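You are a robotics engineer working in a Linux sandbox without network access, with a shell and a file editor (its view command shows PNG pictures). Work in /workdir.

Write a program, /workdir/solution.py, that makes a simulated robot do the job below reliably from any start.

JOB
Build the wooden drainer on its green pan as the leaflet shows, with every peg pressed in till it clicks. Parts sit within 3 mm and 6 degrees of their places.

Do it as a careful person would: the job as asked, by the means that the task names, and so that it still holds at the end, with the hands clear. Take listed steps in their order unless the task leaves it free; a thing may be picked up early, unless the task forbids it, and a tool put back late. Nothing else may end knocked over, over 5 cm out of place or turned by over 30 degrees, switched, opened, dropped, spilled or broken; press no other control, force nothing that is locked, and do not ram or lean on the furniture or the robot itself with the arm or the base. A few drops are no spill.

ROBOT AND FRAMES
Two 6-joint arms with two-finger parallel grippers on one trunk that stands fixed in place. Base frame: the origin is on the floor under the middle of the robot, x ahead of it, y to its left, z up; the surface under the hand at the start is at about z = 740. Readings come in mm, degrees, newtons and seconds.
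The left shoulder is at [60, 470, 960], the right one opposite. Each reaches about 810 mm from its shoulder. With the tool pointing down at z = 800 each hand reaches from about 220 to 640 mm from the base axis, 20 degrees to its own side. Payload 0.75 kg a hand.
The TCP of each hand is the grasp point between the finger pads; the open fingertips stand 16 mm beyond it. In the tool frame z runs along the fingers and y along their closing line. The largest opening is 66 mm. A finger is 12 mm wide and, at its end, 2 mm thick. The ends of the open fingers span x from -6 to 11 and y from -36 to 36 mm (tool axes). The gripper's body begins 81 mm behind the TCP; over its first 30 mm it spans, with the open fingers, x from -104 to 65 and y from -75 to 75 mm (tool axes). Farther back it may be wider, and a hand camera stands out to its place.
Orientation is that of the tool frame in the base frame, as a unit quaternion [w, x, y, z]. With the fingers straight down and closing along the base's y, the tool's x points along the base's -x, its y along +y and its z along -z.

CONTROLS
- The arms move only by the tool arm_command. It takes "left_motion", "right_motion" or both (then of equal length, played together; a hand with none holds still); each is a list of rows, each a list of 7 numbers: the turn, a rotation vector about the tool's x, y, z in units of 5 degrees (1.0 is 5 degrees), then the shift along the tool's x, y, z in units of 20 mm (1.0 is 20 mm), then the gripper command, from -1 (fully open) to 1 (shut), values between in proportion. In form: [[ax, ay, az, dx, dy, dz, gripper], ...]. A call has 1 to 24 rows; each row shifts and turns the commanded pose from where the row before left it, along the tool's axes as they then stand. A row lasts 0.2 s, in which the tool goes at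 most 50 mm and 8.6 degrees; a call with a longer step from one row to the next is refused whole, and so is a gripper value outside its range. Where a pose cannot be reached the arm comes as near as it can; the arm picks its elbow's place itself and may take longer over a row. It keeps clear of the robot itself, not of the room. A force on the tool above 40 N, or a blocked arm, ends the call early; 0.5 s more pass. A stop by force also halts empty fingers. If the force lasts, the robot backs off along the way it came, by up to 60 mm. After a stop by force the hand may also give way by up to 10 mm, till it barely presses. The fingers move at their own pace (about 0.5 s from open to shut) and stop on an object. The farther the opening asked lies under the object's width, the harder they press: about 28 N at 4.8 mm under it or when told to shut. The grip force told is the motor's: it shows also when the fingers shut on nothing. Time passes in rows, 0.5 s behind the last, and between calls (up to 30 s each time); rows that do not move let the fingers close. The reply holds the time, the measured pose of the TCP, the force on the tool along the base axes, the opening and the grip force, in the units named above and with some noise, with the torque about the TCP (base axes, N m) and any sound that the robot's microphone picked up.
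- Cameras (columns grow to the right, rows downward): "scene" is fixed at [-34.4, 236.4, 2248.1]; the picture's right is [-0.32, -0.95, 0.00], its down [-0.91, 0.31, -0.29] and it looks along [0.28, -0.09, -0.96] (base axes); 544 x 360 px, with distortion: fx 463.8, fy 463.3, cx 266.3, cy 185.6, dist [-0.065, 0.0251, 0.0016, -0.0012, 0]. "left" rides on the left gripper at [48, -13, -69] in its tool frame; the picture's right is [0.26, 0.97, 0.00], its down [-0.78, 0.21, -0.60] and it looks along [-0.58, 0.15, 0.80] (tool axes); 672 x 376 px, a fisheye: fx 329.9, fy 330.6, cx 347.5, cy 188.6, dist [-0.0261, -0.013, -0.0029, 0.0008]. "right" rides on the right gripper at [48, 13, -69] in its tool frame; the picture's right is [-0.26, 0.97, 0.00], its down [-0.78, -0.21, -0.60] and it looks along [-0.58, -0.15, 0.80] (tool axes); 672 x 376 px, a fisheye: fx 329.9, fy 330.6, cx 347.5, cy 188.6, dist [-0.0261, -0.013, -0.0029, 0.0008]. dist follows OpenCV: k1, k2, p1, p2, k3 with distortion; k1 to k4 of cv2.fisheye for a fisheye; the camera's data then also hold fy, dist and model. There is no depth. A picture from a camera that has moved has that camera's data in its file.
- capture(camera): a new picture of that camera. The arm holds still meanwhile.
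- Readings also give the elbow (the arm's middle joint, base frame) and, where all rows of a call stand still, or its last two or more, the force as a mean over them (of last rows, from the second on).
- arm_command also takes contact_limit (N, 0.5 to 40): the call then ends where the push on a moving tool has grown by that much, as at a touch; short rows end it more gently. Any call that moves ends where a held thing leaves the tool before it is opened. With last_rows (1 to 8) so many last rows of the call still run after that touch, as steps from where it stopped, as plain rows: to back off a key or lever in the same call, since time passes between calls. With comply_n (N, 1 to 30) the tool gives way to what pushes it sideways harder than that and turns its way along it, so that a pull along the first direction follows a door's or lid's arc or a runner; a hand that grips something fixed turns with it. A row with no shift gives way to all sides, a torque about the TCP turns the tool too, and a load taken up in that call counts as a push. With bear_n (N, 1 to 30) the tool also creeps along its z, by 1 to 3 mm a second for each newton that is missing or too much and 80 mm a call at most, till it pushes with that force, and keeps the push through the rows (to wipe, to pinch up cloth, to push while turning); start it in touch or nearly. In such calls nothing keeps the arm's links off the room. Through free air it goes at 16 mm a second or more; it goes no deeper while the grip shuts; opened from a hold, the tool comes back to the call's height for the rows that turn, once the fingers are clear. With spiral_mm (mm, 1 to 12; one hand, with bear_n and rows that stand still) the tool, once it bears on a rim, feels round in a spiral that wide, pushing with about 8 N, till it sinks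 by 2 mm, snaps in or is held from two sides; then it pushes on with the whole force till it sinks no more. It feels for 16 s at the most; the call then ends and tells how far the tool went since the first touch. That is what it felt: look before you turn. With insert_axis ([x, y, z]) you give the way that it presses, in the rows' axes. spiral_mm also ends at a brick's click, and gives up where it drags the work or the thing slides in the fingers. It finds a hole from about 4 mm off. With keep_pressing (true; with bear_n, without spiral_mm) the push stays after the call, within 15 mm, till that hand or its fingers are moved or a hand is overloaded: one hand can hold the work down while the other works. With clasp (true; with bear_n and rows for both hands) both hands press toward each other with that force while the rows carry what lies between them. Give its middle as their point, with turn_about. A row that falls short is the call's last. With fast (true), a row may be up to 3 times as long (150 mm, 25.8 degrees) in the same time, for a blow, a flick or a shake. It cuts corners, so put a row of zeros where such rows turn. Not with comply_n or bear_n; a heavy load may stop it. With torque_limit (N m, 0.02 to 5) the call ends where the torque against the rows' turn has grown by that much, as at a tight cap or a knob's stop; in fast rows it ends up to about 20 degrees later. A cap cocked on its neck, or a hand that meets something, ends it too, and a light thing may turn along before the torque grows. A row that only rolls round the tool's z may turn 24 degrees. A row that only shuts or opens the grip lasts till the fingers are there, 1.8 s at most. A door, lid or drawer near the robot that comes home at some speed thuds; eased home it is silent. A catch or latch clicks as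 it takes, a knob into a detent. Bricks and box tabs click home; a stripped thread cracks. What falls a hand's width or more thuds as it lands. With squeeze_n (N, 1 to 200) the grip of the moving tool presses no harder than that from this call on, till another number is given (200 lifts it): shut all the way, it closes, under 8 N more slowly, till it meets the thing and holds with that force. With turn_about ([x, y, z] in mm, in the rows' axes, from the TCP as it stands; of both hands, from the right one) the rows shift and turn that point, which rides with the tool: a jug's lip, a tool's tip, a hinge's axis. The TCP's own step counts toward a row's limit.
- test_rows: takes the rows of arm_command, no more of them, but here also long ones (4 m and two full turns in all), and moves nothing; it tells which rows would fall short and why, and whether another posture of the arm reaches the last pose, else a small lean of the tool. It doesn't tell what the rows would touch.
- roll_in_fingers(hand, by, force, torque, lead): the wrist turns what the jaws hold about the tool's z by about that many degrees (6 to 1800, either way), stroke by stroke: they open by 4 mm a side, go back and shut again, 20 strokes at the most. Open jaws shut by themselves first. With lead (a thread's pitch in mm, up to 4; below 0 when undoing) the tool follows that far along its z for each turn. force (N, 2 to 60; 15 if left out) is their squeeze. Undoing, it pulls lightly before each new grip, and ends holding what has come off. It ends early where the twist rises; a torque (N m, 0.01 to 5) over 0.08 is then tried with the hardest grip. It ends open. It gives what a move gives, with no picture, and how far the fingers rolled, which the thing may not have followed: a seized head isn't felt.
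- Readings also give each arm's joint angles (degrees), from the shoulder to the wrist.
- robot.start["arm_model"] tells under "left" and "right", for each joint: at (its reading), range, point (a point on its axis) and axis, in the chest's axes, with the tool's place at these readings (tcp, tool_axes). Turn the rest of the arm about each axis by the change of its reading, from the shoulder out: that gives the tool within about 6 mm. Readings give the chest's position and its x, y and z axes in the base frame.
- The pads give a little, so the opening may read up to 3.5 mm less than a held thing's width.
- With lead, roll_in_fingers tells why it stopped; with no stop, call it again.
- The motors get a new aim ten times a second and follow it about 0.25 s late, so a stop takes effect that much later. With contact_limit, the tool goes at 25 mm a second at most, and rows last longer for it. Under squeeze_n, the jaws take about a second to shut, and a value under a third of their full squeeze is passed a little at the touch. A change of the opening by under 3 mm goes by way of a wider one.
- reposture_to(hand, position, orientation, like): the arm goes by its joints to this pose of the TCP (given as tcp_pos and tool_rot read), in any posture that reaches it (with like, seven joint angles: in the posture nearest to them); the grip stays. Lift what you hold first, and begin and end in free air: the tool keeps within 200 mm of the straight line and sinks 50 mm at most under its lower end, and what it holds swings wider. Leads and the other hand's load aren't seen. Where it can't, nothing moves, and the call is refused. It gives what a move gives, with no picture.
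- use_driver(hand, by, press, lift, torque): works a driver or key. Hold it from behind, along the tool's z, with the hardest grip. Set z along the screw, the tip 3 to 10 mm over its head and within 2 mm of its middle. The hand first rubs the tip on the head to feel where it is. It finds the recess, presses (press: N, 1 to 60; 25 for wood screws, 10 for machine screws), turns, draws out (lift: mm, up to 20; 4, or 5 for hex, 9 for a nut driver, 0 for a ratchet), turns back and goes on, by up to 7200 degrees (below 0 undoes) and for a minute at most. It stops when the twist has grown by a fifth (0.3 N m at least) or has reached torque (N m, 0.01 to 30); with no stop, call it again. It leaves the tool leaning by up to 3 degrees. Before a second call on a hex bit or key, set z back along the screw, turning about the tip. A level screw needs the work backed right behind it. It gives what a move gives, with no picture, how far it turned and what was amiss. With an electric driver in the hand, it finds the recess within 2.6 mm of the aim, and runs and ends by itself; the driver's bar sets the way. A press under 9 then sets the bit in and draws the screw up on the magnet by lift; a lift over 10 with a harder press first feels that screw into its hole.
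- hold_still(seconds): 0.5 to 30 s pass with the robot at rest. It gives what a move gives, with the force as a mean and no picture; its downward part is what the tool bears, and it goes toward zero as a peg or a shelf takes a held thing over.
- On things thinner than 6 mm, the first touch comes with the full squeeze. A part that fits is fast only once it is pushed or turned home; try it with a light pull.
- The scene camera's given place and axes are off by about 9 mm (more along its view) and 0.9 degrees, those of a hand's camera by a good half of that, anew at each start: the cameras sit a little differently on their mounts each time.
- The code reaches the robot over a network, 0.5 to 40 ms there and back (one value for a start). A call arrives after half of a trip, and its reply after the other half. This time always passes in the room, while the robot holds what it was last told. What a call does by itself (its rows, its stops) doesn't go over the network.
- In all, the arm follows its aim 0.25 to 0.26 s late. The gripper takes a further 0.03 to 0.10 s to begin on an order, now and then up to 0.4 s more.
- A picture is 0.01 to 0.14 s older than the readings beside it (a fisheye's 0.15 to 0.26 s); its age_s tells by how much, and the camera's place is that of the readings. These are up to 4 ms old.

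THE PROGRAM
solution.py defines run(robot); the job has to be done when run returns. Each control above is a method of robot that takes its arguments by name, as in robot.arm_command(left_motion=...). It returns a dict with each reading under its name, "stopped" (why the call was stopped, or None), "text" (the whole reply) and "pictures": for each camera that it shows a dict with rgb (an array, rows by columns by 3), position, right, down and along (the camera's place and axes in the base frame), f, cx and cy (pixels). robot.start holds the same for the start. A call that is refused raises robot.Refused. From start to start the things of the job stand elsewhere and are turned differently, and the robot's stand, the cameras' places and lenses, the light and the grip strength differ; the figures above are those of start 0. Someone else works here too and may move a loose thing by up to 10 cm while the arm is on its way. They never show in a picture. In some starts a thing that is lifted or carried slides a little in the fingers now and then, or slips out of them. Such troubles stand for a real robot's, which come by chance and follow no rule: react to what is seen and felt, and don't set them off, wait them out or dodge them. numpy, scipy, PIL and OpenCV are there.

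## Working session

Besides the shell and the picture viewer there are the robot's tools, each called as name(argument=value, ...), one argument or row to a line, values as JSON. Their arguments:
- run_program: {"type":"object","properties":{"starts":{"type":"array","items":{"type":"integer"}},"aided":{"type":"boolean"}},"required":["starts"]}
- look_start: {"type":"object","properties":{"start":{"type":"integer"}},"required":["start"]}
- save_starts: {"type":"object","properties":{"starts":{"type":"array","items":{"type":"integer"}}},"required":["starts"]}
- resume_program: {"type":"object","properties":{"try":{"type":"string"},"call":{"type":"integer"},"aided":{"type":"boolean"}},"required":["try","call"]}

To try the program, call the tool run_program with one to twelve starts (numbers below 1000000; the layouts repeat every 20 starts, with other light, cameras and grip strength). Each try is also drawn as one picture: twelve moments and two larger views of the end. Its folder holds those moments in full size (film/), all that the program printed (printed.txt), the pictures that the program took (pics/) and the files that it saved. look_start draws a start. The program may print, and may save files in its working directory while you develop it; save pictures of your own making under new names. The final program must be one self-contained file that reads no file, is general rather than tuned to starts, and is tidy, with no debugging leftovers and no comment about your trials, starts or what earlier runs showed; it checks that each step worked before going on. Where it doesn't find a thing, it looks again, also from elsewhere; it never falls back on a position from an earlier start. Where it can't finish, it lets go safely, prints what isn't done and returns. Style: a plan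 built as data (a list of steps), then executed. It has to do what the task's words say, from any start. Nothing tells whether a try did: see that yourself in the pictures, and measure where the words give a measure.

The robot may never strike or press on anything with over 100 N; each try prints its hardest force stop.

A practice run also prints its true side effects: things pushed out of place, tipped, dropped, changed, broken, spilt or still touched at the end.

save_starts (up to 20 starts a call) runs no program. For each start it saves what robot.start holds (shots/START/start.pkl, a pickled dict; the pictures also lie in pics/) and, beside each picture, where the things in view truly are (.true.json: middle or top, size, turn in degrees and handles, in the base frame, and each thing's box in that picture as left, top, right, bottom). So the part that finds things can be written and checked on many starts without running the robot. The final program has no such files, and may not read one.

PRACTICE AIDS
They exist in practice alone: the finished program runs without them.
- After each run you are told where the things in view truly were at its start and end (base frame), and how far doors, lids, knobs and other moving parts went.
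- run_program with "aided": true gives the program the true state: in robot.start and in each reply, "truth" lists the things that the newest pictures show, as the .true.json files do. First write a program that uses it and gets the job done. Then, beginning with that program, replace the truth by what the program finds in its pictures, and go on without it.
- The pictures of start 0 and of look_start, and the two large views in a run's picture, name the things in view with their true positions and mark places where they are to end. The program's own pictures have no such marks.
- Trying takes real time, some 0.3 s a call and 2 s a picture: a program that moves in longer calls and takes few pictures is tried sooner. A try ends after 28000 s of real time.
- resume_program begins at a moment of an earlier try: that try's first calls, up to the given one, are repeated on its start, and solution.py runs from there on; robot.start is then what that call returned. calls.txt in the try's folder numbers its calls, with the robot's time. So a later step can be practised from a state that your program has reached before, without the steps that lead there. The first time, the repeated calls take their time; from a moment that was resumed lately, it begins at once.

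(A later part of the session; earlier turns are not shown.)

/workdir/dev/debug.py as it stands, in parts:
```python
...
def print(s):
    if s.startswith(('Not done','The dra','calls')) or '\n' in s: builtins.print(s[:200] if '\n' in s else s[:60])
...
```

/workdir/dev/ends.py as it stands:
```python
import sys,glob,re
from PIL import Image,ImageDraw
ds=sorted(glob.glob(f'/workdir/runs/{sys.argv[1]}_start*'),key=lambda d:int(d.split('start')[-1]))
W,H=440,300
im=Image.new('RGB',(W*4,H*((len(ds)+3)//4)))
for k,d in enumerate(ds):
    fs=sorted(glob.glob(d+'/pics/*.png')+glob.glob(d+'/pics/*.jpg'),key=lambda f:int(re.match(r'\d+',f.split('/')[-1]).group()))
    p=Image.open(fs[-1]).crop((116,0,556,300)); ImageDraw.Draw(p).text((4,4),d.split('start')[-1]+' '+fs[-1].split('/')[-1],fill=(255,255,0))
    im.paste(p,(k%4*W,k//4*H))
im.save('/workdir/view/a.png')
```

run_program(
  starts=[122,126,127,129,130,131,132,133,135,136],
)

```text
start 122: the program ran to its end; ended at 1795 s after 1217 calls; force stops 0; side effects: none; picture: runs/037_start122/film.png
truly, at the start (base frame, mm): green drainer pan middle [513.0, 119.0, 747.0], turned 86.0 degrees; notched bearer middle [532.0, 399.0, 761.0], turned -96.0 degrees; notched bearer middle [527.0, 349.0, 761.0], turned -96.0 degrees; plate rail middle [495.0, 567.0, 760.0], turned -19.0 degrees; plate rail middle [537.0, 448.0, 760.0], turned -6.0 degrees; glass rail middle [541.0, 498.0, 760.0], turned -6.0 degrees; cream cutlery pot middle [602.0, -359.0, 788.0], turned -136.0 degrees; green pot divider middle [625.0, -148.0, 798.0], turned -90.0 degrees; short drainer peg middle [420.0, -118.0, 786.0], turned -90.0 degrees; short drainer peg middle [420.0, -164.0, 786.0], turned -90.0 degrees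; short drainer peg middle [420.0, -210.0, 786.0], turned -90.0 degrees; short drainer peg middle [420.0, -256.0, 786.0], turned -90.0 degrees; short drainer peg middle [420.0, -302.0, 786.0], turned -90.0 degrees; short drainer peg middle [468.0, -118.0, 786.0], turned -90.0 degrees; short drainer peg middle [468.0, -164.0, 786.0], turned -90.0 degrees; short drainer peg middle [468.0, -210.0, 786.0], turned -90.0 degrees
truly, at the end (base frame, mm): green drainer pan middle [504.0, 116.0, 747.0], turned 86.0 degrees; notched bearer middle [509.0, 176.0, 758.0], turned -94.0 degrees; notched bearer middle [496.0, -14.0, 758.0], turned -94.0 degrees; plate rail middle [564.0, 77.0, 765.0], turned -94.0 degrees; plate rail middle [502.0, 81.0, 765.0], turned -94.0 degrees; glass rail middle [441.0, 85.0, 765.0], turned -94.0 degrees; cream cutlery pot middle [513.0, 247.0, 787.0], turned -94.0 degrees; green pot divider middle [512.0, 247.0, 799.0], turned 86.0 degrees; short drainer peg middle [497.0, 10.0, 801.0], turned -65.0 degrees; short drainer peg middle [500.0, 45.0, 801.0], turned -48.0 degrees; short drainer peg middle [502.0, 82.0, 801.0], turned 102.0 degrees; short drainer peg middle [504.0, 117.0, 801.0], turned 101.0 degrees; short drainer peg middle [507.0, 153.0, 801.0], turned 87.0 degrees; short drainer peg middle [559.0, 5.0, 801.0], turned -94.0 degrees; short drainer peg middle [561.0, 41.0, 801.0], turned -93.0 degrees; short drainer peg middle [564.0, 77.0, 801.0], turned 86.0 degrees
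fit the divider: the divider is not where it was
The drainer is built.

start 126: the program ran to its end; ended at 1555 s after 1079 calls; force stops 0; side effects: none; picture: runs/037_start126/film.png
truly, at the start (base frame, mm): green drainer pan middle [427.0, 72.0, 747.0], turned -98.0 degrees; notched bearer middle [425.0, 359.0, 761.0], turned -91.0 degrees; notched bearer middle [425.0, 309.0, 761.0], turned -91.0 degrees; plate rail middle [552.0, 583.0, 757.0], turned -144.0 degrees; plate rail middle [463.0, 405.0, 760.0], turned 0.0 degrees; glass rail middle [427.0, 459.0, 760.0], turned -1.0 degrees; cream cutlery pot middle [416.0, -482.0, 782.0], turned -149.0 degrees; green pot divider middle [525.0, -198.0, 798.0], turned -90.0 degrees; short drainer peg middle [320.0, -168.0, 786.0], turned -90.0 degrees; short drainer peg middle [320.0, -214.0, 786.0], turned -90.0 degrees; short drainer peg middle [320.0, -260.0, 786.0], turned -90.0 degrees; short drainer peg middle [320.0, -306.0, 786.0], turned -90.0 degrees; short drainer peg middle [320.0, -352.0, 786.0], turned -90.0 degrees; short drainer peg middle [368.0, -168.0, 786.0], turned -90.0 degrees; short drainer peg middle [368.0, -214.0, 786.0], turned -90.0 degrees; short drainer peg middle [368.0, -260.0, 786.0], turned -90.0 degrees
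truly, at the end (base frame, mm): green drainer pan middle [427.0, 72.0, 747.0], turned -98.0 degrees; notched bearer middle [418.0, 12.0, 758.0], turned -98.0 degrees; notched bearer middle [445.0, 200.0, 758.0], turned -98.0 degrees; plate rail middle [370.0, 115.0, 765.0], turned 82.0 degrees; plate rail middle [432.0, 106.0, 765.0], turned -98.0 degrees; glass rail middle [492.0, 97.0, 765.0], turned -98.0 degrees; cream cutlery pot middle [407.0, -59.0, 787.0], turned -98.0 degrees; green pot divider middle [407.0, -60.0, 799.0], turned -98.0 degrees; short drainer peg middle [442.0, 178.0, 801.0], turned -82.0 degrees; short drainer peg middle [437.0, 142.0, 801.0], turned 21.0 degrees; short drainer peg middle [432.0, 106.0, 801.0], turned 21.0 degrees; short drainer peg middle [426.0, 70.0, 801.0], turned 8.0 degrees; short drainer peg middle [421.0, 35.0, 801.0], turned 35.0 degrees; short drainer peg middle [380.0, 186.0, 801.0], turned -114.0 degrees; short drainer peg middle [375.0, 151.0, 801.0], turned 96.0 degrees; short drainer peg middle [370.0, 114.0, 801.0], turned 19.0 degrees
The drainer is built.

start 127: the program ran to its end; ended at 4678 s after 2285 calls; force stops 0; side effects: none; picture: runs/037_start127/film.png
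truly, at the start (base frame, mm): green drainer pan middle [554.0, 15.0, 747.0], turned -89.0 degrees; notched bearer middle [549.0, 289.0, 761.0], turned 96.0 degrees; notched bearer middle [566.0, 235.0, 761.0], turned 97.0 degrees; plate rail middle [531.0, 484.0, 757.0], turned -170.0 degrees; plate rail middle [548.0, 353.0, 760.0], turned 4.0 degrees; glass rail middle [544.0, 403.0, 760.0], turned 4.0 degrees; cream cutlery pot middle [488.0, -508.0, 782.0], turned -127.0 degrees; green pot divider middle [625.0, -248.0, 798.0], turned -90.0 degrees; short drainer peg middle [420.0, -218.0, 786.0], turned -90.0 degrees; short drainer peg middle [420.0, -264.0, 786.0], turned -90.0 degrees; short drainer peg middle [420.0, -310.0, 786.0], turned -90.0 degrees; short drainer peg middle [420.0, -356.0, 786.0], turned -90.0 degrees; short drainer peg middle [420.0, -402.0, 786.0], turned -90.0 degrees; short drainer peg middle [468.0, -218.0, 786.0], turned -90.0 degrees; short drainer peg middle [468.0, -264.0, 786.0], turned -90.0 degrees; short drainer peg middle [468.0, -310.0, 786.0], turned -90.0 degrees
truly, at the end (base frame, mm): green drainer pan middle [444.0, 5.0, 747.0], turned -89.0 degrees; notched bearer middle [444.0, -56.0, 758.0], turned -89.0 degrees; notched bearer middle [443.0, 134.0, 758.0], turned 91.0 degrees; plate rail middle [382.0, 39.0, 765.0], turned 90.0 degrees; plate rail middle [444.0, 40.0, 765.0], turned -90.0 degrees; glass rail middle [506.0, 40.0, 765.0], turned -90.0 degrees; cream cutlery pot middle [459.0, -537.0, 768.0], turned -123.0 degrees; green pot divider middle [625.0, -248.0, 798.0], turned -90.0 degrees; short drainer peg middle [443.0, 112.0, 801.0], turned 33.0 degrees; short drainer peg middle [444.0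, 76.0, 801.0], turned -30.0 degrees; short drainer peg middle [444.0, 40.0, 801.0], turned -60.0 degrees; short drainer peg middle [444.0, 4.0, 801.0], turned -44.0 degrees; short drainer peg middle [444.0, -32.0, 801.0], turned -59.0 degrees; short drainer peg middle [381.0, 110.0, 801.0], turned -88.0 degrees; short drainer peg middle [381.0, 75.0, 801.0], turned -62.0 degrees; short drainer peg middle [381.0, 38.0, 801.0], turned -44.0 degrees
fit the pot: the pot has slipped out of the right hand
fit the pot: not found: pot
fit the pot: not found: pot
fit the pot: not found: pot
fit the pot: not found: pot
fit the pot: not found: pot
fit the pot: not found: pot
fit the pot: not found: pot
fit the pot: not found: pot
fit the pot: not found: pot
fit the pot: not found: pot
fit the pot: not found: pot
Not done: fit the pot; fit the divider; have the pan in its place; check the drainer

start 129: the program ran to its end; ended at 1340 s after 982 calls; force stops 0; side effects: none; picture: runs/037_start129/film.png
truly, at the start (base frame, mm): green drainer pan middle [510.0, 20.0, 747.0], turned -90.0 degrees; notched bearer middle [592.0, 278.0, 761.0], turned -80.0 degrees; notched bearer middle [379.0, 240.0, 761.0], turned -104.0 degrees; plate rail middle [650.0, 553.0, 752.0], turned 173.0 degrees; plate rail middle [539.0, 328.0, 760.0], turned 0.0 degrees; glass rail middle [490.0, 400.0, 760.0], turned 0.0 degrees; cream cutlery pot middle [507.0, -456.0, 788.0], turned 163.0 degrees; green pot divider middle [575.0, -248.0, 798.0], turned -90.0 degrees; short drainer peg middle [370.0, -218.0, 786.0], turned -90.0 degrees; short drainer peg middle [370.0, -264.0, 786.0], turned -90.0 degrees; short drainer peg middle [370.0, -310.0, 786.0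], turned -90.0 degrees; short drainer peg middle [370.0, -356.0, 786.0], turned -90.0 degrees; short drainer peg middle [370.0, -402.0, 786.0], turned -90.0 degrees; short drainer peg middle [418.0, -218.0, 786.0], turned -90.0 degrees; short drainer peg middle [418.0, -264.0, 786.0], turned -90.0 degrees; short drainer peg middle [418.0, -310.0, 786.0], turned -90.0 degrees
truly, at the end (base frame, mm): green drainer pan middle [490.0, 11.0, 747.0], turned -92.0 degrees; notched bearer middle [488.0, -50.0, 758.0], turned -92.0 degrees; notched bearer middle [495.0, 140.0, 758.0], turned -92.0 degrees; plate rail middle [430.0, 47.0, 765.0], turned 88.0 degrees; plate rail middle [491.0, 45.0, 765.0], turned -92.0 degrees; glass rail middle [553.0, 43.0, 765.0], turned -92.0 degrees; cream cutlery pot middle [485.0, -121.0, 787.0], turned 88.0 degrees; green pot divider middle [484.0, -121.0, 799.0], turned -92.0 degrees; short drainer peg middle [493.0, 117.0, 801.0], turned 27.0 degrees; short drainer peg middle [492.0, 81.0, 801.0], turned -32.0 degrees; short drainer peg middle [491.0, 45.0, 801.0], turned -31.0 degrees; short drainer peg middle [490.0, 9.0, 801.0], turned -45.0 degrees; short drainer peg middle [489.0, -27.0, 801.0], turned -45.0 degrees; short drainer peg middle [432.0, 119.0, 801.0], turned -30.0 degrees; short drainer peg middle [431.0, 83.0, 801.0], turned -47.0 degrees; short drainer peg middle [429.0, 47.0, 801.0], turned -29.0 degrees
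The drainer is built.

start 130: the program ran to its end; ended at 1286 s after 912 calls; force stops 0; side effects: none; picture: runs/037_start130/film.png
truly, at the start (base frame, mm): green drainer pan middle [403.0, 41.0, 747.0], turned -93.0 degrees; notched bearer middle [475.0, 310.0, 761.0], turned -90.0 degrees; notched bearer middle [458.0, 255.0, 761.0], turned -83.0 degrees; plate rail middle [573.0, 543.0, 752.0], turned -173.0 degrees; plate rail middle [403.0, 363.0, 760.0], turned -1.0 degrees; glass rail middle [404.0, 413.0, 760.0], turned -1.0 degrees; cream cutlery pot middle [327.0, -460.0, 782.0], turned -91.0 degrees; green pot divider middle [475.0, -248.0, 798.0], turned -90.0 degrees; short drainer peg middle [270.0, -218.0, 786.0], turned -90.0 degrees; short drainer peg middle [270.0, -264.0, 786.0], turned -90.0 degrees; short drainer peg middle [270.0, -310.0, 786.0], turned -90.0 degrees; short drainer peg middle [270.0, -356.0, 786.0], turned -90.0 degrees; short drainer peg middle [270.0, -402.0, 786.0], turned -90.0 degrees; short drainer peg middle [318.0, -218.0, 786.0], turned -90.0 degrees; short drainer peg middle [318.0, -264.0, 786.0], turned -90.0 degrees; short drainer peg middle [318.0, -310.0, 786.0], turned -90.0 degrees
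truly, at the end (base frame, mm): green drainer pan middle [403.0, 40.0, 747.0], turned -93.0 degrees; notched bearer middle [401.0, -20.0, 758.0], turned -93.0 degrees; notched bearer middle [409.0, 170.0, 758.0], turned -93.0 degrees; plate rail middle [344.0, 78.0, 765.0], turned 88.0 degrees; plate rail middle [406.0, 75.0, 765.0], turned -92.0 degrees; glass rail middle [467.0, 72.0, 765.0], turned -92.0 degrees; cream cutlery pot middle [397.0, -92.0, 787.0], turned -93.0 degrees; green pot divider middle [397.0, -92.0, 799.0], turned -93.0 degrees; short drainer peg middle [409.0, 147.0, 801.0], turned 57.0 degrees; short drainer peg middle [407.0, 111.0, 801.0], turned 38.0 degrees; short drainer peg middle [405.0, 75.0, 801.0], turned 46.0 degrees; short drainer peg middle [404.0, 39.0, 801.0], turned 89.0 degrees; short drainer peg middle [402.0, 3.0, 801.0], turned 103.0 degrees; short drainer peg middle [347.0, 150.0, 801.0], turned 14.0 degrees; short drainer peg middle [345.0, 114.0, 801.0], turned 1.0 degrees; short drainer peg middle [344.0, 78.0, 801.0], turned -1.0 degrees
fit the bearer 2: the bearer has slipped out of the left hand
The drainer is built.

start 131: the program ran to its end; ended at 1661 s after 1164 calls; force stops 0; side effects: none; picture: runs/037_start131/film.png
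truly, at the start (base frame, mm): green drainer pan middle [474.0, 63.0, 747.0], turned -89.0 degrees; notched bearer middle [518.0, 612.0, 753.0], turned 99.0 degrees; notched bearer middle [425.0, 320.0, 761.0], turned 57.0 degrees; plate rail middle [490.0, 500.0, 760.0], turned 0.0 degrees; plate rail middle [500.0, 399.0, 760.0], turned 0.0 degrees; glass rail middle [476.0, 465.0, 760.0], turned 0.0 degrees; cream cutlery pot middle [655.0, -361.0, 789.0], turned 41.0 degrees; green pot divider middle [575.0, -198.0, 798.0], turned -90.0 degrees; short drainer peg middle [370.0, -168.0, 786.0], turned -90.0 degrees; short drainer peg middle [370.0, -214.0, 786.0], turned -90.0 degrees; short drainer peg middle [370.0, -260.0, 786.0], turned -90.0 degrees; short drainer peg middle [370.0, -306.0, 786.0], turned -90.0 degrees; short drainer peg middle [370.0, -352.0, 786.0], turned -90.0 degrees; short drainer peg middle [418.0, -168.0, 786.0], turned -90.0 degrees; short drainer peg middle [418.0, -214.0, 786.0], turned -90.0 degrees; short drainer peg middle [418.0, -260.0, 786.0], turned -90.0 degrees
truly, at the end (base frame, mm): green drainer pan middle [474.0, 63.0, 747.0], turned -89.0 degrees; notched bearer middle [475.0, 3.0, 758.0], turned 91.0 degrees; notched bearer middle [472.0, 193.0, 758.0], turned 91.0 degrees; plate rail middle [412.0, 96.0, 765.0], turned -89.0 degrees; plate rail middle [474.0, 98.0, 765.0], turned -89.0 degrees; glass rail middle [535.0, 99.0, 765.0], turned -89.0 degrees; cream cutlery pot middle [478.0, -68.0, 787.0], turned 91.0 degrees; green pot divider middle [477.0, -69.0, 799.0], turned -89.0 degrees; short drainer peg middle [472.0, 170.0, 801.0], turned 106.0 degrees; short drainer peg middle [473.0, 135.0, 802.0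], turned -75.0 degrees; short drainer peg middle [474.0, 98.0, 801.0], turned 150.0 degrees; short drainer peg middle [474.0, 62.0, 801.0], turned 1.0 degrees; short drainer peg middle [475.0, 26.0, 801.0], turned 2.0 degrees; short drainer peg middle [410.0, 168.0, 801.0], turned 78.0 degrees; short drainer peg middle [411.0, 132.0, 801.0], turned 4.0 degrees; short drainer peg middle [412.0, 96.0, 801.0], turned -31.0 degrees
The drainer is built.

start 132: the program ran to its end; ended at 1429 s after 1001 calls; force stops 0; side effects: none; picture: runs/037_start132/film.png
truly, at the start (base frame, mm): green drainer pan middle [527.0, 18.0, 747.0], turned -94.0 degrees; notched bearer middle [488.0, 263.0, 761.0], turned 100.0 degrees; notched bearer middle [347.0, 226.0, 761.0], turned -175.0 degrees; plate rail middle [534.0, 566.0, 752.0], turned -179.0 degrees; plate rail middle [482.0, 348.0, 760.0], turned -1.0 degrees; glass rail middle [417.0, 434.0, 760.0], turned 176.0 degrees; cream cutlery pot middle [456.0, -529.0, 782.0], turned 26.0 degrees; green pot divider middle [575.0, -248.0, 798.0], turned -90.0 degrees; short drainer peg middle [370.0, -218.0, 786.0], turned -90.0 degrees; short drainer peg middle [370.0, -264.0, 786.0], turned -90.0 degrees; short drainer peg middle [370.0, -310.0, 786.0], turned -90.0 degrees; short drainer peg middle [370.0, -356.0, 786.0], turned -90.0 degrees; short drainer peg middle [370.0, -402.0, 786.0], turned -90.0 degrees; short drainer peg middle [418.0, -218.0, 786.0], turned -90.0 degrees; short drainer peg middle [418.0, -264.0, 786.0], turned -90.0 degrees; short drainer peg middle [418.0, -310.0, 786.0], turned -90.0 degrees
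truly, at the end (base frame, mm): green drainer pan middle [511.0, 10.0, 747.0], turned -95.0 degrees; notched bearer middle [506.0, -50.0, 758.0], turned 85.0 degrees; notched bearer middle [522.0, 139.0, 758.0], turned -95.0 degrees; plate rail middle [453.0, 50.0, 765.0], turned 85.0 degrees; plate rail middle [514.0, 45.0, 765.0], turned -95.0 degrees; glass rail middle [576.0, 40.0, 765.0], turned 85.0 degrees; cream cutlery pot middle [499.0, -122.0, 787.0], turned 85.0 degrees; green pot divider middle [499.0, -122.0, 799.0], turned -95.0 degrees; short drainer peg middle [520.0, 117.0, 801.0], turned 24.0 degrees; short drainer peg middle [517.0, 81.0, 801.0], turned -35.0 degrees; short drainer peg middle [514.0, 45.0, 801.0], turned -79.0 degrees; short drainer peg middle [511.0, 9.0, 801.0], turned -48.0 degrees; short drainer peg middle [508.0, -27.0, 801.0], turned -47.0 degrees; short drainer peg middle [459.0, 122.0, 801.0], turned -48.0 degrees; short drainer peg middle [456.0, 86.0, 801.0], turned -68.0 degrees; short drainer peg middle [453.0, 50.0, 801.0], turned -32.0 degrees
fit the pot: the pot has slipped out of the right hand
The drainer is built.

start 133: the program ran to its end; ended at 2124 s after 1416 calls; force stops 0; side effects: none; picture: runs/037_start133/film.png
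truly, at the start (base frame, mm): green drainer pan middle [491.0, 112.0, 747.0], turned -88.0 degrees; notched bearer middle [500.0, 391.0, 761.0], turned -94.0 degrees; notched bearer middle [497.0, 341.0, 761.0], turned -94.0 degrees; plate rail middle [527.0, 556.0, 760.0], turned -13.0 degrees; plate rail middle [504.0, 441.0, 760.0], turned -4.0 degrees; glass rail middle [507.0, 490.0, 760.0], turned -4.0 degrees; cream cutlery pot middle [625.0, -263.0, 790.0], turned 146.0 degrees; green pot divider middle [575.0, -148.0, 798.0], turned -90.0 degrees; short drainer peg middle [370.0, -118.0, 786.0], turned -90.0 degrees; short drainer peg middle [370.0, -164.0, 786.0], turned -90.0 degrees; short drainer peg middle [370.0, -210.0, 786.0], turned -90.0 degrees; short drainer peg middle [370.0, -256.0, 786.0], turned -90.0 degrees; short drainer peg middle [370.0, -302.0, 786.0], turned -90.0 degrees; short drainer peg middle [418.0, -118.0, 786.0], turned -90.0 degrees; short drainer peg middle [418.0, -164.0, 786.0], turned -90.0 degrees; short drainer peg middle [418.0, -210.0, 786.0], turned -90.0 degrees
truly, at the end (base frame, mm): green drainer pan middle [494.0, 112.0, 747.0], turned -87.0 degrees; notched bearer middle [497.0, 52.0, 758.0], turned -87.0 degrees; notched bearer middle [489.0, 242.0, 758.0], turned -87.0 degrees; plate rail middle [431.0, 144.0, 765.0], turned -88.0 degrees; plate rail middle [493.0, 147.0, 765.0], turned -88.0 degrees; glass rail middle [554.0, 150.0, 765.0], turned 92.0 degrees; cream cutlery pot middle [500.0, -20.0, 787.0], turned 92.0 degrees; green pot divider middle [499.0, -20.0, 799.0], turned -88.0 degrees; short drainer peg middle [490.0, 219.0, 801.0], turned -60.0 degrees; short drainer peg middle [491.0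, 183.0, 801.0], turned -28.0 degrees; short drainer peg middle [493.0, 147.0, 801.0], turned 48.0 degrees; short drainer peg middle [494.0, 111.0, 801.0], turned 32.0 degrees; short drainer peg middle [496.0, 75.0, 801.0], turned -12.0 degrees; short drainer peg middle [428.0, 216.0, 801.0], turned 13.0 degrees; short drainer peg middle [430.0, 180.0, 801.0], turned 73.0 degrees; short drainer peg middle [431.0, 144.0, 802.0], turned 46.0 degrees
fit the bearer 1: the bearer has slipped out of the left hand
fit the pot: the pot has slipped out of the right hand
The drainer is built.

start 135: the program ran to its end; ended at 1394 s after 983 calls; force stops 0; side effects: none; picture: runs/037_start135/film.png
truly, at the start (base frame, mm): green drainer pan middle [521.0, 11.0, 747.0], turned -91.0 degrees; notched bearer middle [607.0, 323.0, 761.0], turned -92.0 degrees; notched bearer middle [351.0, 226.0, 761.0], turned 6.0 degrees; plate rail middle [482.0, 450.0, 760.0], turned 3.0 degrees; plate rail middle [521.0, 359.0, 760.0], turned -178.0 degrees; glass rail middle [485.0, 400.0, 760.0], turned 3.0 degrees; cream cutlery pot middle [652.0, -284.0, 788.0], turned 4.0 degrees; green pot divider middle [575.0, -248.0, 798.0], turned -90.0 degrees; short drainer peg middle [370.0, -218.0, 786.0], turned -90.0 degrees; short drainer peg middle [370.0, -264.0, 786.0], turned -90.0 degrees; short drainer peg middle [370.0, -310.0, 786.0], turned -90.0 degrees; short drainer peg middle [370.0, -356.0, 786.0], turned -90.0 degrees; short drainer peg middle [370.0, -402.0, 786.0], turned -90.0 degrees; short drainer peg middle [418.0, -218.0, 786.0], turned -90.0 degrees; short drainer peg middle [418.0, -264.0, 786.0], turned -90.0 degrees; short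 drainer peg middle [418.0, -310.0, 786.0], turned -90.0 degrees
truly, at the end (base frame, mm): green drainer pan middle [508.0, 2.0, 747.0], turned -92.0 degrees; notched bearer middle [506.0, -58.0, 758.0], turned -92.0 degrees; notched bearer middle [513.0, 132.0, 758.0], turned 88.0 degrees; plate rail middle [448.0, 39.0, 765.0], turned -92.0 degrees; plate rail middle [509.0, 37.0, 765.0], turned 88.0 degrees; glass rail middle [571.0, 35.0, 765.0], turned -92.0 degrees; cream cutlery pot middle [502.0, -130.0, 787.0], turned 88.0 degrees; green pot divider middle [502.0, -130.0, 799.0], turned -92.0 degrees; short drainer peg middle [511.0, 109.0, 801.0], turned -109.0 degrees; short drainer peg middle [510.0, 73.0, 801.0], turned -45.0 degrees; short drainer peg middle [509.0, 37.0, 801.0], turned -50.0 degrees; short drainer peg middle [508.0, 1.0, 801.0], turned -45.0 degrees; short drainer peg middle [506.0, -35.0, 801.0], turned -46.0 degrees; short drainer peg middle [450.0, 111.0, 801.0], turned -45.0 degrees; short drainer peg middle [449.0, 76.0, 801.0], turned -64.0 degrees; short drainer peg middle [448.0, 40.0, 801.0], turned -65.0 degrees
The drainer is built.

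start 136: the program ran to its end; ended at 1978 s after 1387 calls; force stops 0; side effects: none; picture: runs/037_start136/film.png
truly, at the start (base frame, mm): green drainer pan middle [559.0, 126.0, 747.0], turned -87.0 degrees; notched bearer middle [562.0, 416.0, 761.0], turned 68.0 degrees; notched bearer middle [400.0, 124.0, 753.0], turned -13.0 degrees; plate rail middle [579.0, 635.0, 758.0], turned 151.0 degrees; plate rail middle [549.0, 495.0, 760.0], turned -9.0 degrees; glass rail middle [557.0, 544.0, 760.0], turned -9.0 degrees; cream cutlery pot middle [658.0, -311.0, 790.0], turned 178.0 degrees; green pot divider middle [625.0, -148.0, 798.0], turned -90.0 degrees; short drainer peg middle [420.0, -118.0, 786.0], turned -90.0 degrees; short drainer peg middle [420.0, -164.0, 786.0], turned -90.0 degrees; short drainer peg middle [420.0, -210.0, 786.0], turned -90.0 degrees; short drainer peg middle [420.0, -256.0, 786.0], turned -90.0 degrees; short drainer peg middle [420.0, -302.0, 786.0], turned -90.0 degrees; short drainer peg middle [468.0, -118.0, 786.0], turned -90.0 degrees; short drainer peg middle [468.0, -164.0, 786.0], turned -90.0 degrees; short drainer peg middle [468.0, -210.0, 786.0], turned -90.0 degrees
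truly, at the end (base frame, mm): green drainer pan middle [543.0, 123.0, 747.0], turned -87.0 degrees; notched bearer middle [546.0, 63.0, 758.0], turned 93.0 degrees; notched bearer middle [537.0, 253.0, 758.0], turned 93.0 degrees; plate rail middle [480.0, 155.0, 765.0], turned 93.0 degrees; plate rail middle [541.0, 158.0, 765.0], turned -87.0 degrees; glass rail middle [603.0, 161.0, 765.0], turned -87.0 degrees; cream cutlery pot middle [549.0, -8.0, 787.0], turned -87.0 degrees; green pot divider middle [549.0, -8.0, 799.0], turned -87.0 degrees; short drainer peg middle [538.0, 230.0, 801.0], turned 18.0 degrees; short drainer peg middle [539.0, 194.0, 801.0], turned 19.0 degrees; short drainer peg middle [541.0, 158.0, 801.0], turned 33.0 degrees; short drainer peg middle [543.0, 122.0, 801.0], turned 33.0 degrees; short drainer peg middle [544.0, 86.0, 801.0], turned 91.0 degrees; short drainer peg middle [476.0, 227.0, 801.0], turned 48.0 degrees; short drainer peg middle [478.0, 191.0, 801.0], turned 96.0 degrees; short drainer peg middle [480.0, 155.0, 801.0], turned 2.0 degrees
The drainer is built.
```

```bash
cd /workdir && python dev/ends.py 037; cat dev/meas.py | head -50; ls runs/037_start127 runs/037_start127/film; ls runs/037_start127/pics | wc -l
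```

```text
import numpy as np
# pan x,y,yaw; bearer near pot; far bearer; front, middle, glass rail; pot; divider; 5 middle pegs; 3 front pegs
D={82:"503 115 85;509 175;492 -14;562 75;500 81;439 86;514 247;514 247;494 8;497 45;500 80;503 116;507 152;555 3;559 39;562 75",
106:"426 72 -99;417 13;445 201;370 116;431 106;492 97;407 -58;407 -57;442 178;437 142;431 106;426 71;420 35;381 187;376 151;370 115",
107:"542 8 -90;542 -52;542 138;480 43;542 43;604 43;541 -123;541 -124;541 115;542 79;542 43;542 7;542 -29;480 115;480 79;480 43",
108:"512 118 -93;509 58;518 248;451 155;513 153;575 150;506 -14;507 -14;517 225;515 189;513 153;511 117;510 81;455 227;453 191;451 155",
109:"501 15 -90;501 -45;502 145;440 50;501 50;563 50;499 -117;499 -117;502 122;501 86;501 50;501 14;501 -22;440 122;440 86;440 50",
111:"475 63 -89;477 3;472 193;413 97;475 98;537 100;478 -68;478 -68;473 170;474 134;475 98;475 62;476 25;411 169;412 133;413 97",
112:"513 10 -95;508 -50;525 140;455 51;516 45;578 40;501 -121;500 -120;523 117;519 81;516 44;513 9;510 -27;462 122;458 87;455 50",
113:"487 115 -88;488 55;483 245;423 147;485 150;547 151;490 -17;490 -17;483 222;484 186;485 150;486 114;487 78;421 219;422 183;423 147",
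115:"505 4 -92;503 -56;510 134;445 41;506 39;568 37;499 -127;499 -128;509 111;507 75;506 39;505 3;503 -33;447 113;446 77;445 41",
116:"546 120 -89;548 59;543 249;484 153;545 154;607 156;549 -12;548 -12;543 226;544 190;545 154;546 118;547 82;482 225;483 189;484 153"}
P=np.array([(60,0),(-130,0),(-35,-62),(-35,0),(-35,62),(133,0),(133,0)]+[(-35+x,0) for x in(-72,-36,0,36,72)]+[(-35+x,-62) for x in(-72,-36,0)])
for k,s in D.items():
    r=[np.array(x.split(),float) for x in s.split(';')];a=np.radians(r[0][2]);R=np.array([[np.cos(a),-np.sin(a)],[np.sin(a),np.cos(a)]])
    e=(np.array(r[1:])-r[0][:2])@R-P;n=np.hypot(*e.T);print(k,'worst %.1f mm (part %d)'%(n.max(),n.argmax()),'pot',e[5].round(1),'div',e[6].round(1))
runs/037_start127:
calls.txt
film
film.png
pics
printed.txt
solution.py

runs/037_start127/film:
00_0s.png
01_105s.png
02_273s.png
03_669s.png
04_1028s.png
05_1537s.png
06_2148s.png
07_2561s.png
08_3009s.png
09_3585s.png
10_4193s.png
11_4678s.png
1992
```

View /workdir/view/a.png

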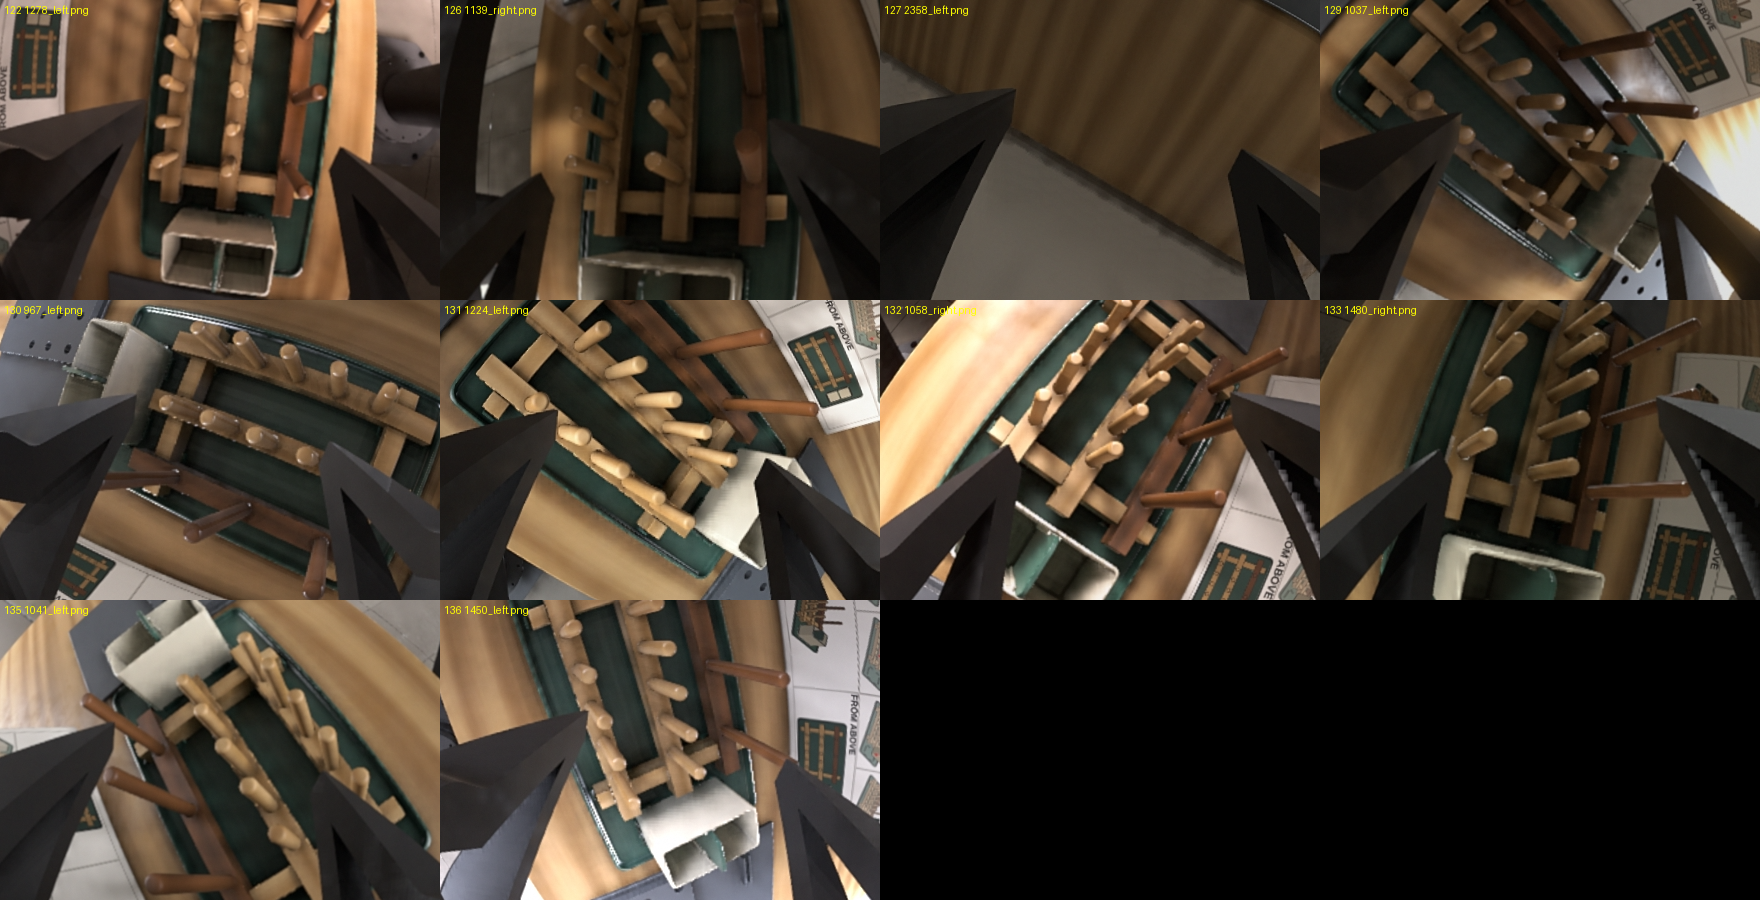

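View /workdir/runs/037_start127/film.png

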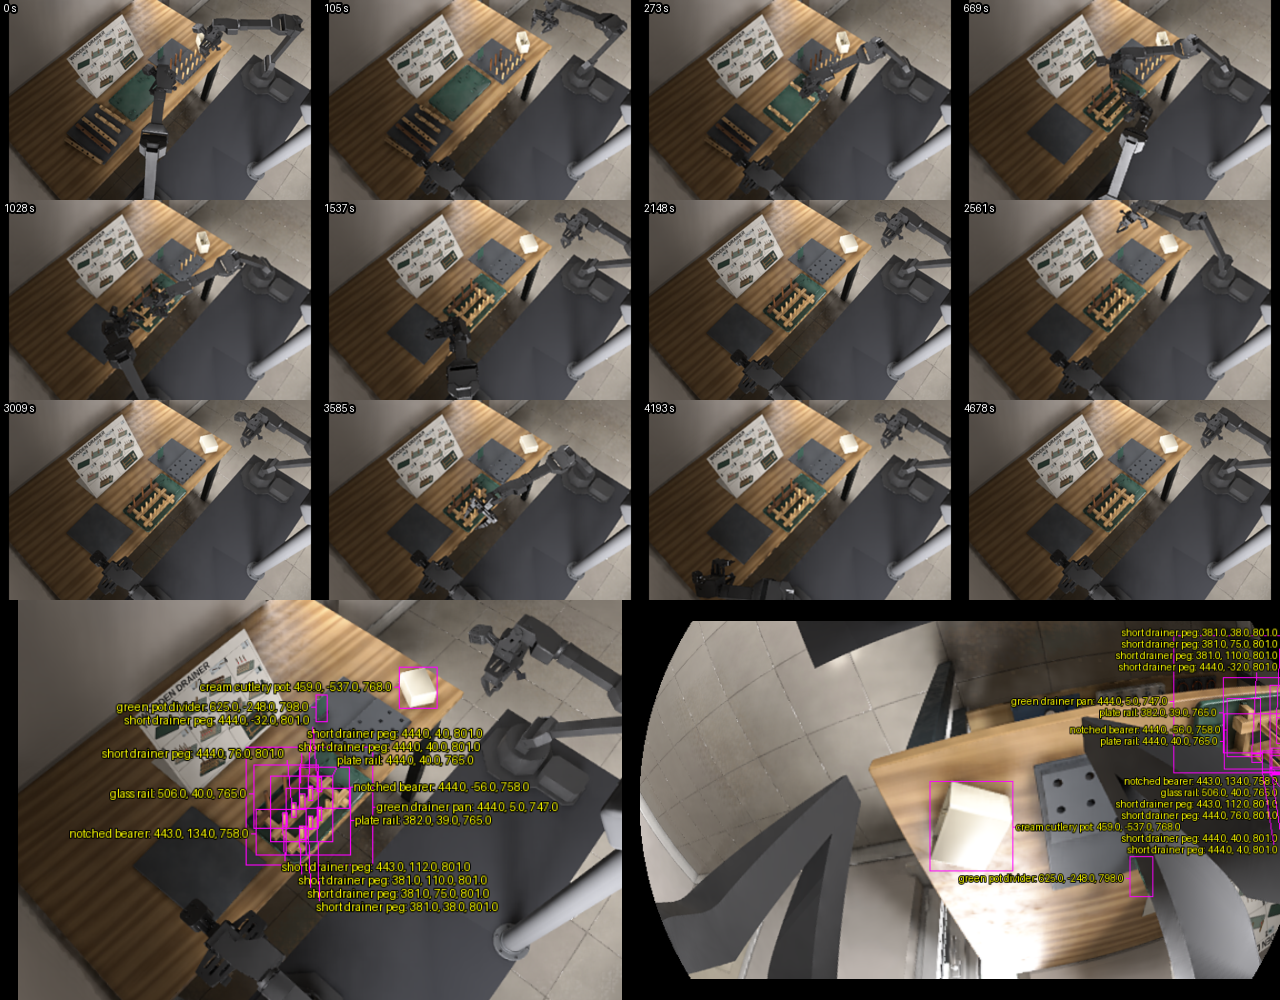

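```bash
cd /workdir && cat > dev/meas37.py <<'E'
import numpy as np
D={122:"504 116 86;509 176;496 -14;564 77;502 81;441 85;513 247;512 247;497 10;500 45;502 82;504 117;507 153;559 5;561 41;564 77",
126:"427 72 -98;418 12;445 200;370 115;432 106;492 97;407 -59;407 -60;442 178;437 142;432 106;426 70;421 35;380 186;375 151;370 114",
129:"490 11 -92;488 -50;495 140;430 47;491 45;553 43;485 -121;484 -121;493 117;492 81;491 45;490 9;489 -27;432 119;431 83;429 47",
130:"403 40 -92.6;401 -20;409 170;344 78;406 75;467 72;397 -92;397 -92;409 147;407 111;405 75;404 39;402 3;347 150;345 114;344 78",
131:"474 63 -89;475 3;472 193;412 96;474 98;535 99;478 -68;477 -69;472 170;473 135;474 98;474 62;475 26;410 168;411 132;412 96",
132:"511 10 -95;506 -50;522 139;453 50;514 45;576 40;499 -122;499 -122;520 117;517 81;514 45;511 9;508 -27;459 122;456 86;453 50",
133:"494 112 -87.4;497 52;489 242;431 144;493 147;554 150;500 -20;499 -20;490 219;491 183;493 147;494 111;496 75;428 216;430 180;431 144",
135:"508 2 -92;506 -58;513 132;448 39;509 37;571 35;502 -130;502 -130;511 109;510 73;509 37;508 1;506 -35;450 111;449 76;448 40",
136:"543 123 -87;546 63;537 253;480 155;541 158;603 161;549 -8;549 -8;538 230;539 194;541 158;543 122;544 86;476 227;478 191;480 155"}
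P=np.array([(60,0),(-130,0),(-35,-62),(-35,0),(-35,62),(132,0),(132,0)]+[(-35+x,0) for x in(-72,-36,0,36,72)]+[(-35+x,-62) for x in(-72,-36,0)])
for k,s in D.items():
    r=[np.array(x.split(),float) for x in s.split(';')];a=np.radians(r[0][2]);R=np.array([[np.cos(a),-np.sin(a)],[np.sin(a),np.cos(a)]])
    e=(np.array(r[1:])-r[0][:2])@R-P;n=np.hypot(*e.T);print(k,'worst %.1f mm (part %d)'%(n.max(),n.argmax()),'pot',e[5].round(1),'div',e[6].round(1))
E
python dev/meas37.py; cat src/b_shapes.py
```

```text
122 worst 1.4 mm (part 6) pot [-0.7  0.2] div [-0.8  1.2]
126 worst 2.1 mm (part 6) pot [ 0.5 -1.6] div [ 1.5 -1.4]
129 worst 1.4 mm (part 6) pot [ 0.1 -0.4] div [ 0.1 -1.4]
130 worst 1.4 mm (part 3) pot [ 0.1 -0. ] div [ 0.1 -0. ]
131 worst 2.0 mm (part 5) pot [-1.   1.7] div [0.  0.7]
132 worst 0.8 mm (part 2) pot [ 0.5 -0.4] div [ 0.5 -0.4]
133 worst 1.2 mm (part 13) pot [0.1 0. ] div [ 0.1 -1. ]
135 worst 1.4 mm (part 5) pot [ 0.1 -1.4] div [ 0.1 -1.4]
136 worst 1.2 mm (part 5) pot [-0.9 -0.9] div [-0.9 -0.9]
# ---------------------------------------------------------------- shapes

PEG_RADIUS, PEG_ROUND, PEG_CHAMFER = 6.0, 3.0, 1.5
HOLE_RADIUS, HOLE_DEPTH = 6.2, 14.0


class Shape:
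    """A body as sampled edges, to match with pictures, and as solids, to hide things."""

    def __init__(self, name, size, tint=None):
        self.name, self.half, self.tint = name, np.array(size) / 2, tint
        self.boxes, self.round, self.holes, self.repeats, self.corner = [], False, (), (), 0.0
        self.samples, self.bulk, self.span = np.zeros((0, 8)), [(-self.half, self.half)], self.half

    def path(self, corners, weight=1.0, dark=0.0, spacing=2.0):
        """Adds edges; with dark, their left side (seen from outside) is the darker one."""
        corners = np.asarray(corners, float)
        for a, b in zip(corners, corners[1:]):
            n = int(norm(b - a) / spacing + 0.77) or 1
            rows = np.zeros((n, 8))
            rows[:, :3] = a + np.outer((np.arange(n) + 0.5) / n, b - a)
            rows[:, 3:] = *(b - a) / n, weight, dark
            self.samples = np.vstack([self.samples, rows])

    def drill(self, holes):
        """Adds the dark mouths of peg holes at these places along the top."""
        a, self.holes = np.linspace(0, 2 * np.pi, 25), holes
        for x in holes:
            self.path(np.c_[x + HOLE_RADIUS * np.cos(a), HOLE_RADIUS * np.sin(a), self.half[2] + 0 * a], 2, 1)
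        return self

    def outline(self, half_x, half_y, z, radius, weight=1.0):
        corners = []
        for k, (sx, sy) in enumerate([(1, 1), (-1, 1), (-1, -1), (1, -1)]):
            for a in np.linspace(k, k + 1, 4) * np.pi / 2:
                corners.append((sx * (half_x - radius) + radius * np.cos(a),
                                sy * (half_y - radius) + radius * np.sin(a), z))
        self.path(corners + corners[:1], weight)

    def prism(self, profile, y0, y1, weight=1.0):
        for y in (y0, y1):
            self.path([(x, y, z) for x, z in profile + profile[:1]], weight)
        for x, z in profile:
            self.path([(x, y0, z), (x, y1, z)], weight)

    def solid(self, low, high):
        self.boxes.append((np.minimum(low, high), np.maximum(low, high)))
        self.span = np.abs([self.span, low, high]).max(0)

    def rib(self, x, y, half_x, half_y, z0, z1, weight):
        self.solid((x - half_x, y - half_y, z0), (x + half_x, y + half_y, z1))
        profile = [(x - half_x, z0), (x + half_x, z0), (x + half_x, z1), (x - half_x, z1)]
        self.prism(profile, y - half_y, y + half_y, weight)

    def edges(self, eye):
        """Rows of point, tangent, weight and dark side, for a viewer at eye."""
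        if self.round:
            return peg_outline(self.half[2], eye)
        parts = [self.samples]
        for quarter in itertools.product((-1, 1), (-1, 1)) if self.corner else ():
            centre = (self.half[:2] - self.corner) * quarter
            rows = flanks(centre, self.corner, self.half[2] - 3, eye)
            parts.append(rows[((rows[:, :2] - centre) * quarter > 0).all(1)])
        return np.vstack(parts)

    def core(self):
        """Points inside the body."""
        boxes = self.boxes or [(-self.half * EZ, self.half * EZ)]
        return np.vstack([lattice(np.minimum(a + 3, (a + b) / 2), np.maximum(b - 3, (a + b) / 2), 15) for a, b in boxes])

    def hides(self, eye, points, slack=0.25):
        """Which of the points a viewer at eye cannot see for this body."""
        ray = points - eye
        per_mm = 1 / np.where(abs(ray) < 1e-9, 1e-9, ray)

        def meets(enter, leave):
            return (enter < leave) & (enter < 1) & (leave > 0)

        def meets_box(low, high):
            a, b = ((low - eye) * per_mm).T, ((high - eye) * per_mm).T
            return meets(np.maximum.reduce(list(np.minimum(a, b))), np.minimum.reduce(list(np.maximum(a, b))))

        hidden = np.zeros(len(points), bool)
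        if not meets_box(-self.span, self.span).any():
            return hidden
        for low, high in self.boxes:
            hidden |= meets_box(low + slack, high - slack)
        if self.round:
            square = (ray[:, :2] ** 2).sum(1) + 1e-9
            middle = -ray[:, :2] @ eye[:2] / square
            half = np.sqrt(np.maximum(middle ** 2 - (eye[:2] @ eye[:2] - (PEG_RADIUS - slack) ** 2) / square, 0))
            a, b = ((k * (self.half[2] - PEG_ROUND) - eye[2]) * per_mm[:, 2] for k in (-1, 1))
            hidden |= meets(np.maximum(middle - half, np.minimum(a, b)), np.minimum(middle + half, np.maximum(a, b)))
        return hidden


def flanks(centre, radius, half_length, eye):
    """The two lines where an upright cylinder curves out of sight, as edge samples."""
    aside = eye[:2] - centre
    graze = np.arccos(min(1.0, radius / (norm(aside) + 1e-9)))
    angles = np.repeat(np.arctan2(aside[1], aside[0]) + np.array([-graze, graze]), int(half_length))
    rows = np.tile([*centre, 0, 0, 0, 2, 1, 0.0], (len(angles), 1))
    rows[:, :2] += radius * np.c_[np.cos(angles), np.sin(angles)]
    rows[:, 2] = np.tile(np.linspace(1 - half_length, half_length - 1, int(half_length)), 2)
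    return rows


def peg_outline(half_length, eye):
    """The edges of a peg, rounded at its top and chamfered at its foot, as samples."""
    a = np.arange(24) * np.pi / 12
    outward, along = np.c_[np.cos(a), np.sin(a), 0 * a], np.c_[-np.sin(a), np.cos(a), 0 * a]
    centres = outward * (PEG_RADIUS - PEG_ROUND) + (half_length - PEG_ROUND) * EZ
    normals = unit(np.cross(along, centres - eye))
    normals *= np.sign((normals * outward).sum(1))[:, None]
    rings = [(centres + PEG_ROUND * normals, 2 * (normals[:, 2] > 0))]
    for face, inset in ((outward, PEG_CHAMFER * EZ), (-EZ, -PEG_CHAMFER * outward)):
        points = outward * PEG_RADIUS - half_length * EZ + inset
        facing = sum(((eye - points) * normal).sum(1) > 0 for normal in (face, outward - EZ))
        rings.append((points, np.choose(facing, (0, 2, 1))))
    return np.vstack([flanks((0, 0), PEG_RADIUS, half_length - PEG_ROUND, eye)]
                     + [np.c_[points, 1.4 * along, weights, 0 * a][weights > 0] for points, weights in rings])


# ---------------------------------------------------------------- the kit
# Each part has its origin in its middle, x along its length and z up as built.

TABLE, MAT = 740.0, 8.0
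PAN_FLOOR = -2.5
BEARERS_X, POT_X, RAILS_X = (-130.0, 60.0), 133.0, -35.0
RAILS_Z, DIVIDER_Z = 17.0, 11.5
RAIL_PITCH, BEARER_NOTCH, RAIL_NOTCH = 62.0, 10.0, 8.0
POT_WALL = 2.5
DIVIDER_SPOT = np.array([157.0, 62.0, 0.0])

# Tints are ranges of log(red / blue) and of log(red * blue / green ** 2).
WOOD = (0.36, -0.2), (1.0, 0.15)
GREEN = (-0.4, -0.6), (0.2, -0.17)
CREAM = (-0.05, -0.12), (0.38, 0.05)


def pan_shape():
    shape = Shape("pan", (350, 204, 14), GREEN)
    shape.outline(174.2, 100.6, 6, 10.4)
    shape.outline(173.4, 100.4, -5, 10.4, 0.5)
    shape.solid((-171, -98, -7), (171, 98, PAN_FLOOR))
    for k in (-1, 1):
        shape.solid((k * 172, -97, -7), (k * 174, 97, 6))
        shape.solid((-170, k * 98.5, -7), (170, k * 100.5, 6))
        ribs = [(x, k * 90.75, 6, 1.2) for x in BEARERS_X] + [(POT_X, k * 57.8, 20, 1.2)]
        for j in (-1, 1):
            ribs += [(x + j * 11.8, k * 55, 1.2, 12) for x in BEARERS_X] + [(POT_X + j * 31, k * 34.3, 1.2, 12)]
        for rib in ribs:
            shape.rib(*rib, PAN_FLOOR, PAN_FLOOR + 6, 0.5)
    shape.bulk = [(-shape.half, (175, 102, PAN_FLOOR + 6))] + [(low, high) for low, high in shape.boxes if high[2] > 5]
    return shape


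def bar_shape(name, size, notches, notch_width, notch_depth, notch_side, holes=()):
    shape = Shape(name, size, WOOD)
    x, y, z = shape.half * (1, 1, notch_side)
    bed = z - notch_side * notch_depth
    profile, ends = [(x, z), (x, -z), (-x, -z), (-x, z)], [-x]
    for middle in notches:
        a, b = middle - notch_width / 2, middle + notch_width / 2
        profile += [(a, z), (a, bed), (b, bed), (b, z)]
        ends += [a, b]
    shape.prism(profile, -y, y)
    shape.solid((-x, -y, -z), (x, y, bed))
    for a, b in zip(ends[::2], ends[1::2] + [x]):
        shape.solid((a, -y, -z), (b, y, z))
    shape.repeats = np.diff(holes or notches)[0] * np.array([-1, 1])
    return shape.drill(holes)


def rail_shape(name, holes):
    return bar_shape(name, (250, 20, 24), (-95, 95), 19, RAIL_NOTCH, -1, holes)


def pot_shape():
    shape = Shape("pot", (110, 56, 85), CREAM)
    x, y, z = shape.half
    shape.corner = 4.6
    shape.outline(x, y, z, shape.corner)
    shape.outline(x - POT_WALL, y - POT_WALL, z, 2, 0.7)
    shape.outline(x, y, 1.5 - z, shape.corner)
    shape.solid((2 - x, 2 - y, -z), (x - 2, y - 2, POT_WALL - z))
    for k in (-1, 1):
        shape.solid((k * (x - POT_WALL), 2 - y, -z), (k * (x - 0.5), y - 2, z - 0.5))
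        shape.solid((2 - x, k * (y - POT_WALL), -z), (x - 2, k * (y - 0.5), z - 0.5))
    return shape


def divider_shape():
    shape = Shape("divider", (49, 4, 100), GREEN)
    (x, y, z), radius = shape.half, 11.8
    arc = [(x - radius + radius * np.cos(a), z - radius + radius * np.sin(a)) for a in np.linspace(0, np.pi / 2, 5)]
    half = [(0, -z), (x, -z)] + arc
    for face in (-y, y):
        shape.path([(u, face, v) for u, v in half] + [(-u, face, v) for u, v in half[::-1]])
    shape.solid((-x, -y, -z), (x, y, z - 7))
    shape.solid((-18, -y, -z), (18, y, z))
    return shape


def peg_shape(name, length):
    shape = Shape(name, (2 * PEG_RADIUS, 2 * PEG_RADIUS, length), WOOD)
    shape.round = True
    return shape


def block(half, name="block"):
    shape = Shape(name, np.multiply(half, 2))
    shape.solid(-shape.half, shape.half)
    return shape


def stand_shape():
    """The block that holds the pegs, and beside it the one that holds the divider."""
    shape = block((70, 115, 14), "peg stand")
    shape.solid(DIVIDER_SPOT - (7, 26, 0), DIVIDER_SPOT + (7, 26, 14))
    return shape


PAN, POT, DIVIDER, STAND = pan_shape(), pot_shape(), divider_shape(), stand_shape()
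BEARER = bar_shape("bearer", (176, 18, 26), (-RAIL_PITCH, 0, RAIL_PITCH), 21, BEARER_NOTCH, 1)
PLATE_RAIL, GLASS_RAIL = rail_shape("plate rail", (-72, -36, 0, 36, 72)), rail_shape("glass rail", (-72, 0, 72))
SHORT_PEG, TALL_PEG = peg_shape("short peg", 76), peg_shape("tall peg", 125)

# What all rails have in common, and what only a plate rail has.
ANY_RAIL = rail_shape("rail", GLASS_RAIL.holes)
EXTRA_HOLES = Shape("holes", 2 * ANY_RAIL.half).drill(np.setdiff1d(PLATE_RAIL.holes, ANY_RAIL.holes))

# How far above its place a part first meets what holds it.
ENTRY = {BEARER: 6.0, PLATE_RAIL: BEARER_NOTCH + RAIL_NOTCH, GLASS_RAIL: BEARER_NOTCH + RAIL_NOTCH,
         SHORT_PEG: HOLE_DEPTH, TALL_PEG: HOLE_DEPTH, POT: 6.0, DIVIDER: 2 * POT.half[2] - POT_WALL}

ON_STAND = ([(SHORT_PEG, at(x, 46 * k, SHORT_PEG.half[2])) for x in (-48, 0) for k in range(2, -3, -1)]
            + [(TALL_PEG, at(48, 46 * k, TALL_PEG.half[2])) for k in range(2, -1, -1)]
            + [(DIVIDER, pose(rz(-90), DIVIDER_SPOT + DIVIDER.half * EZ))])
```

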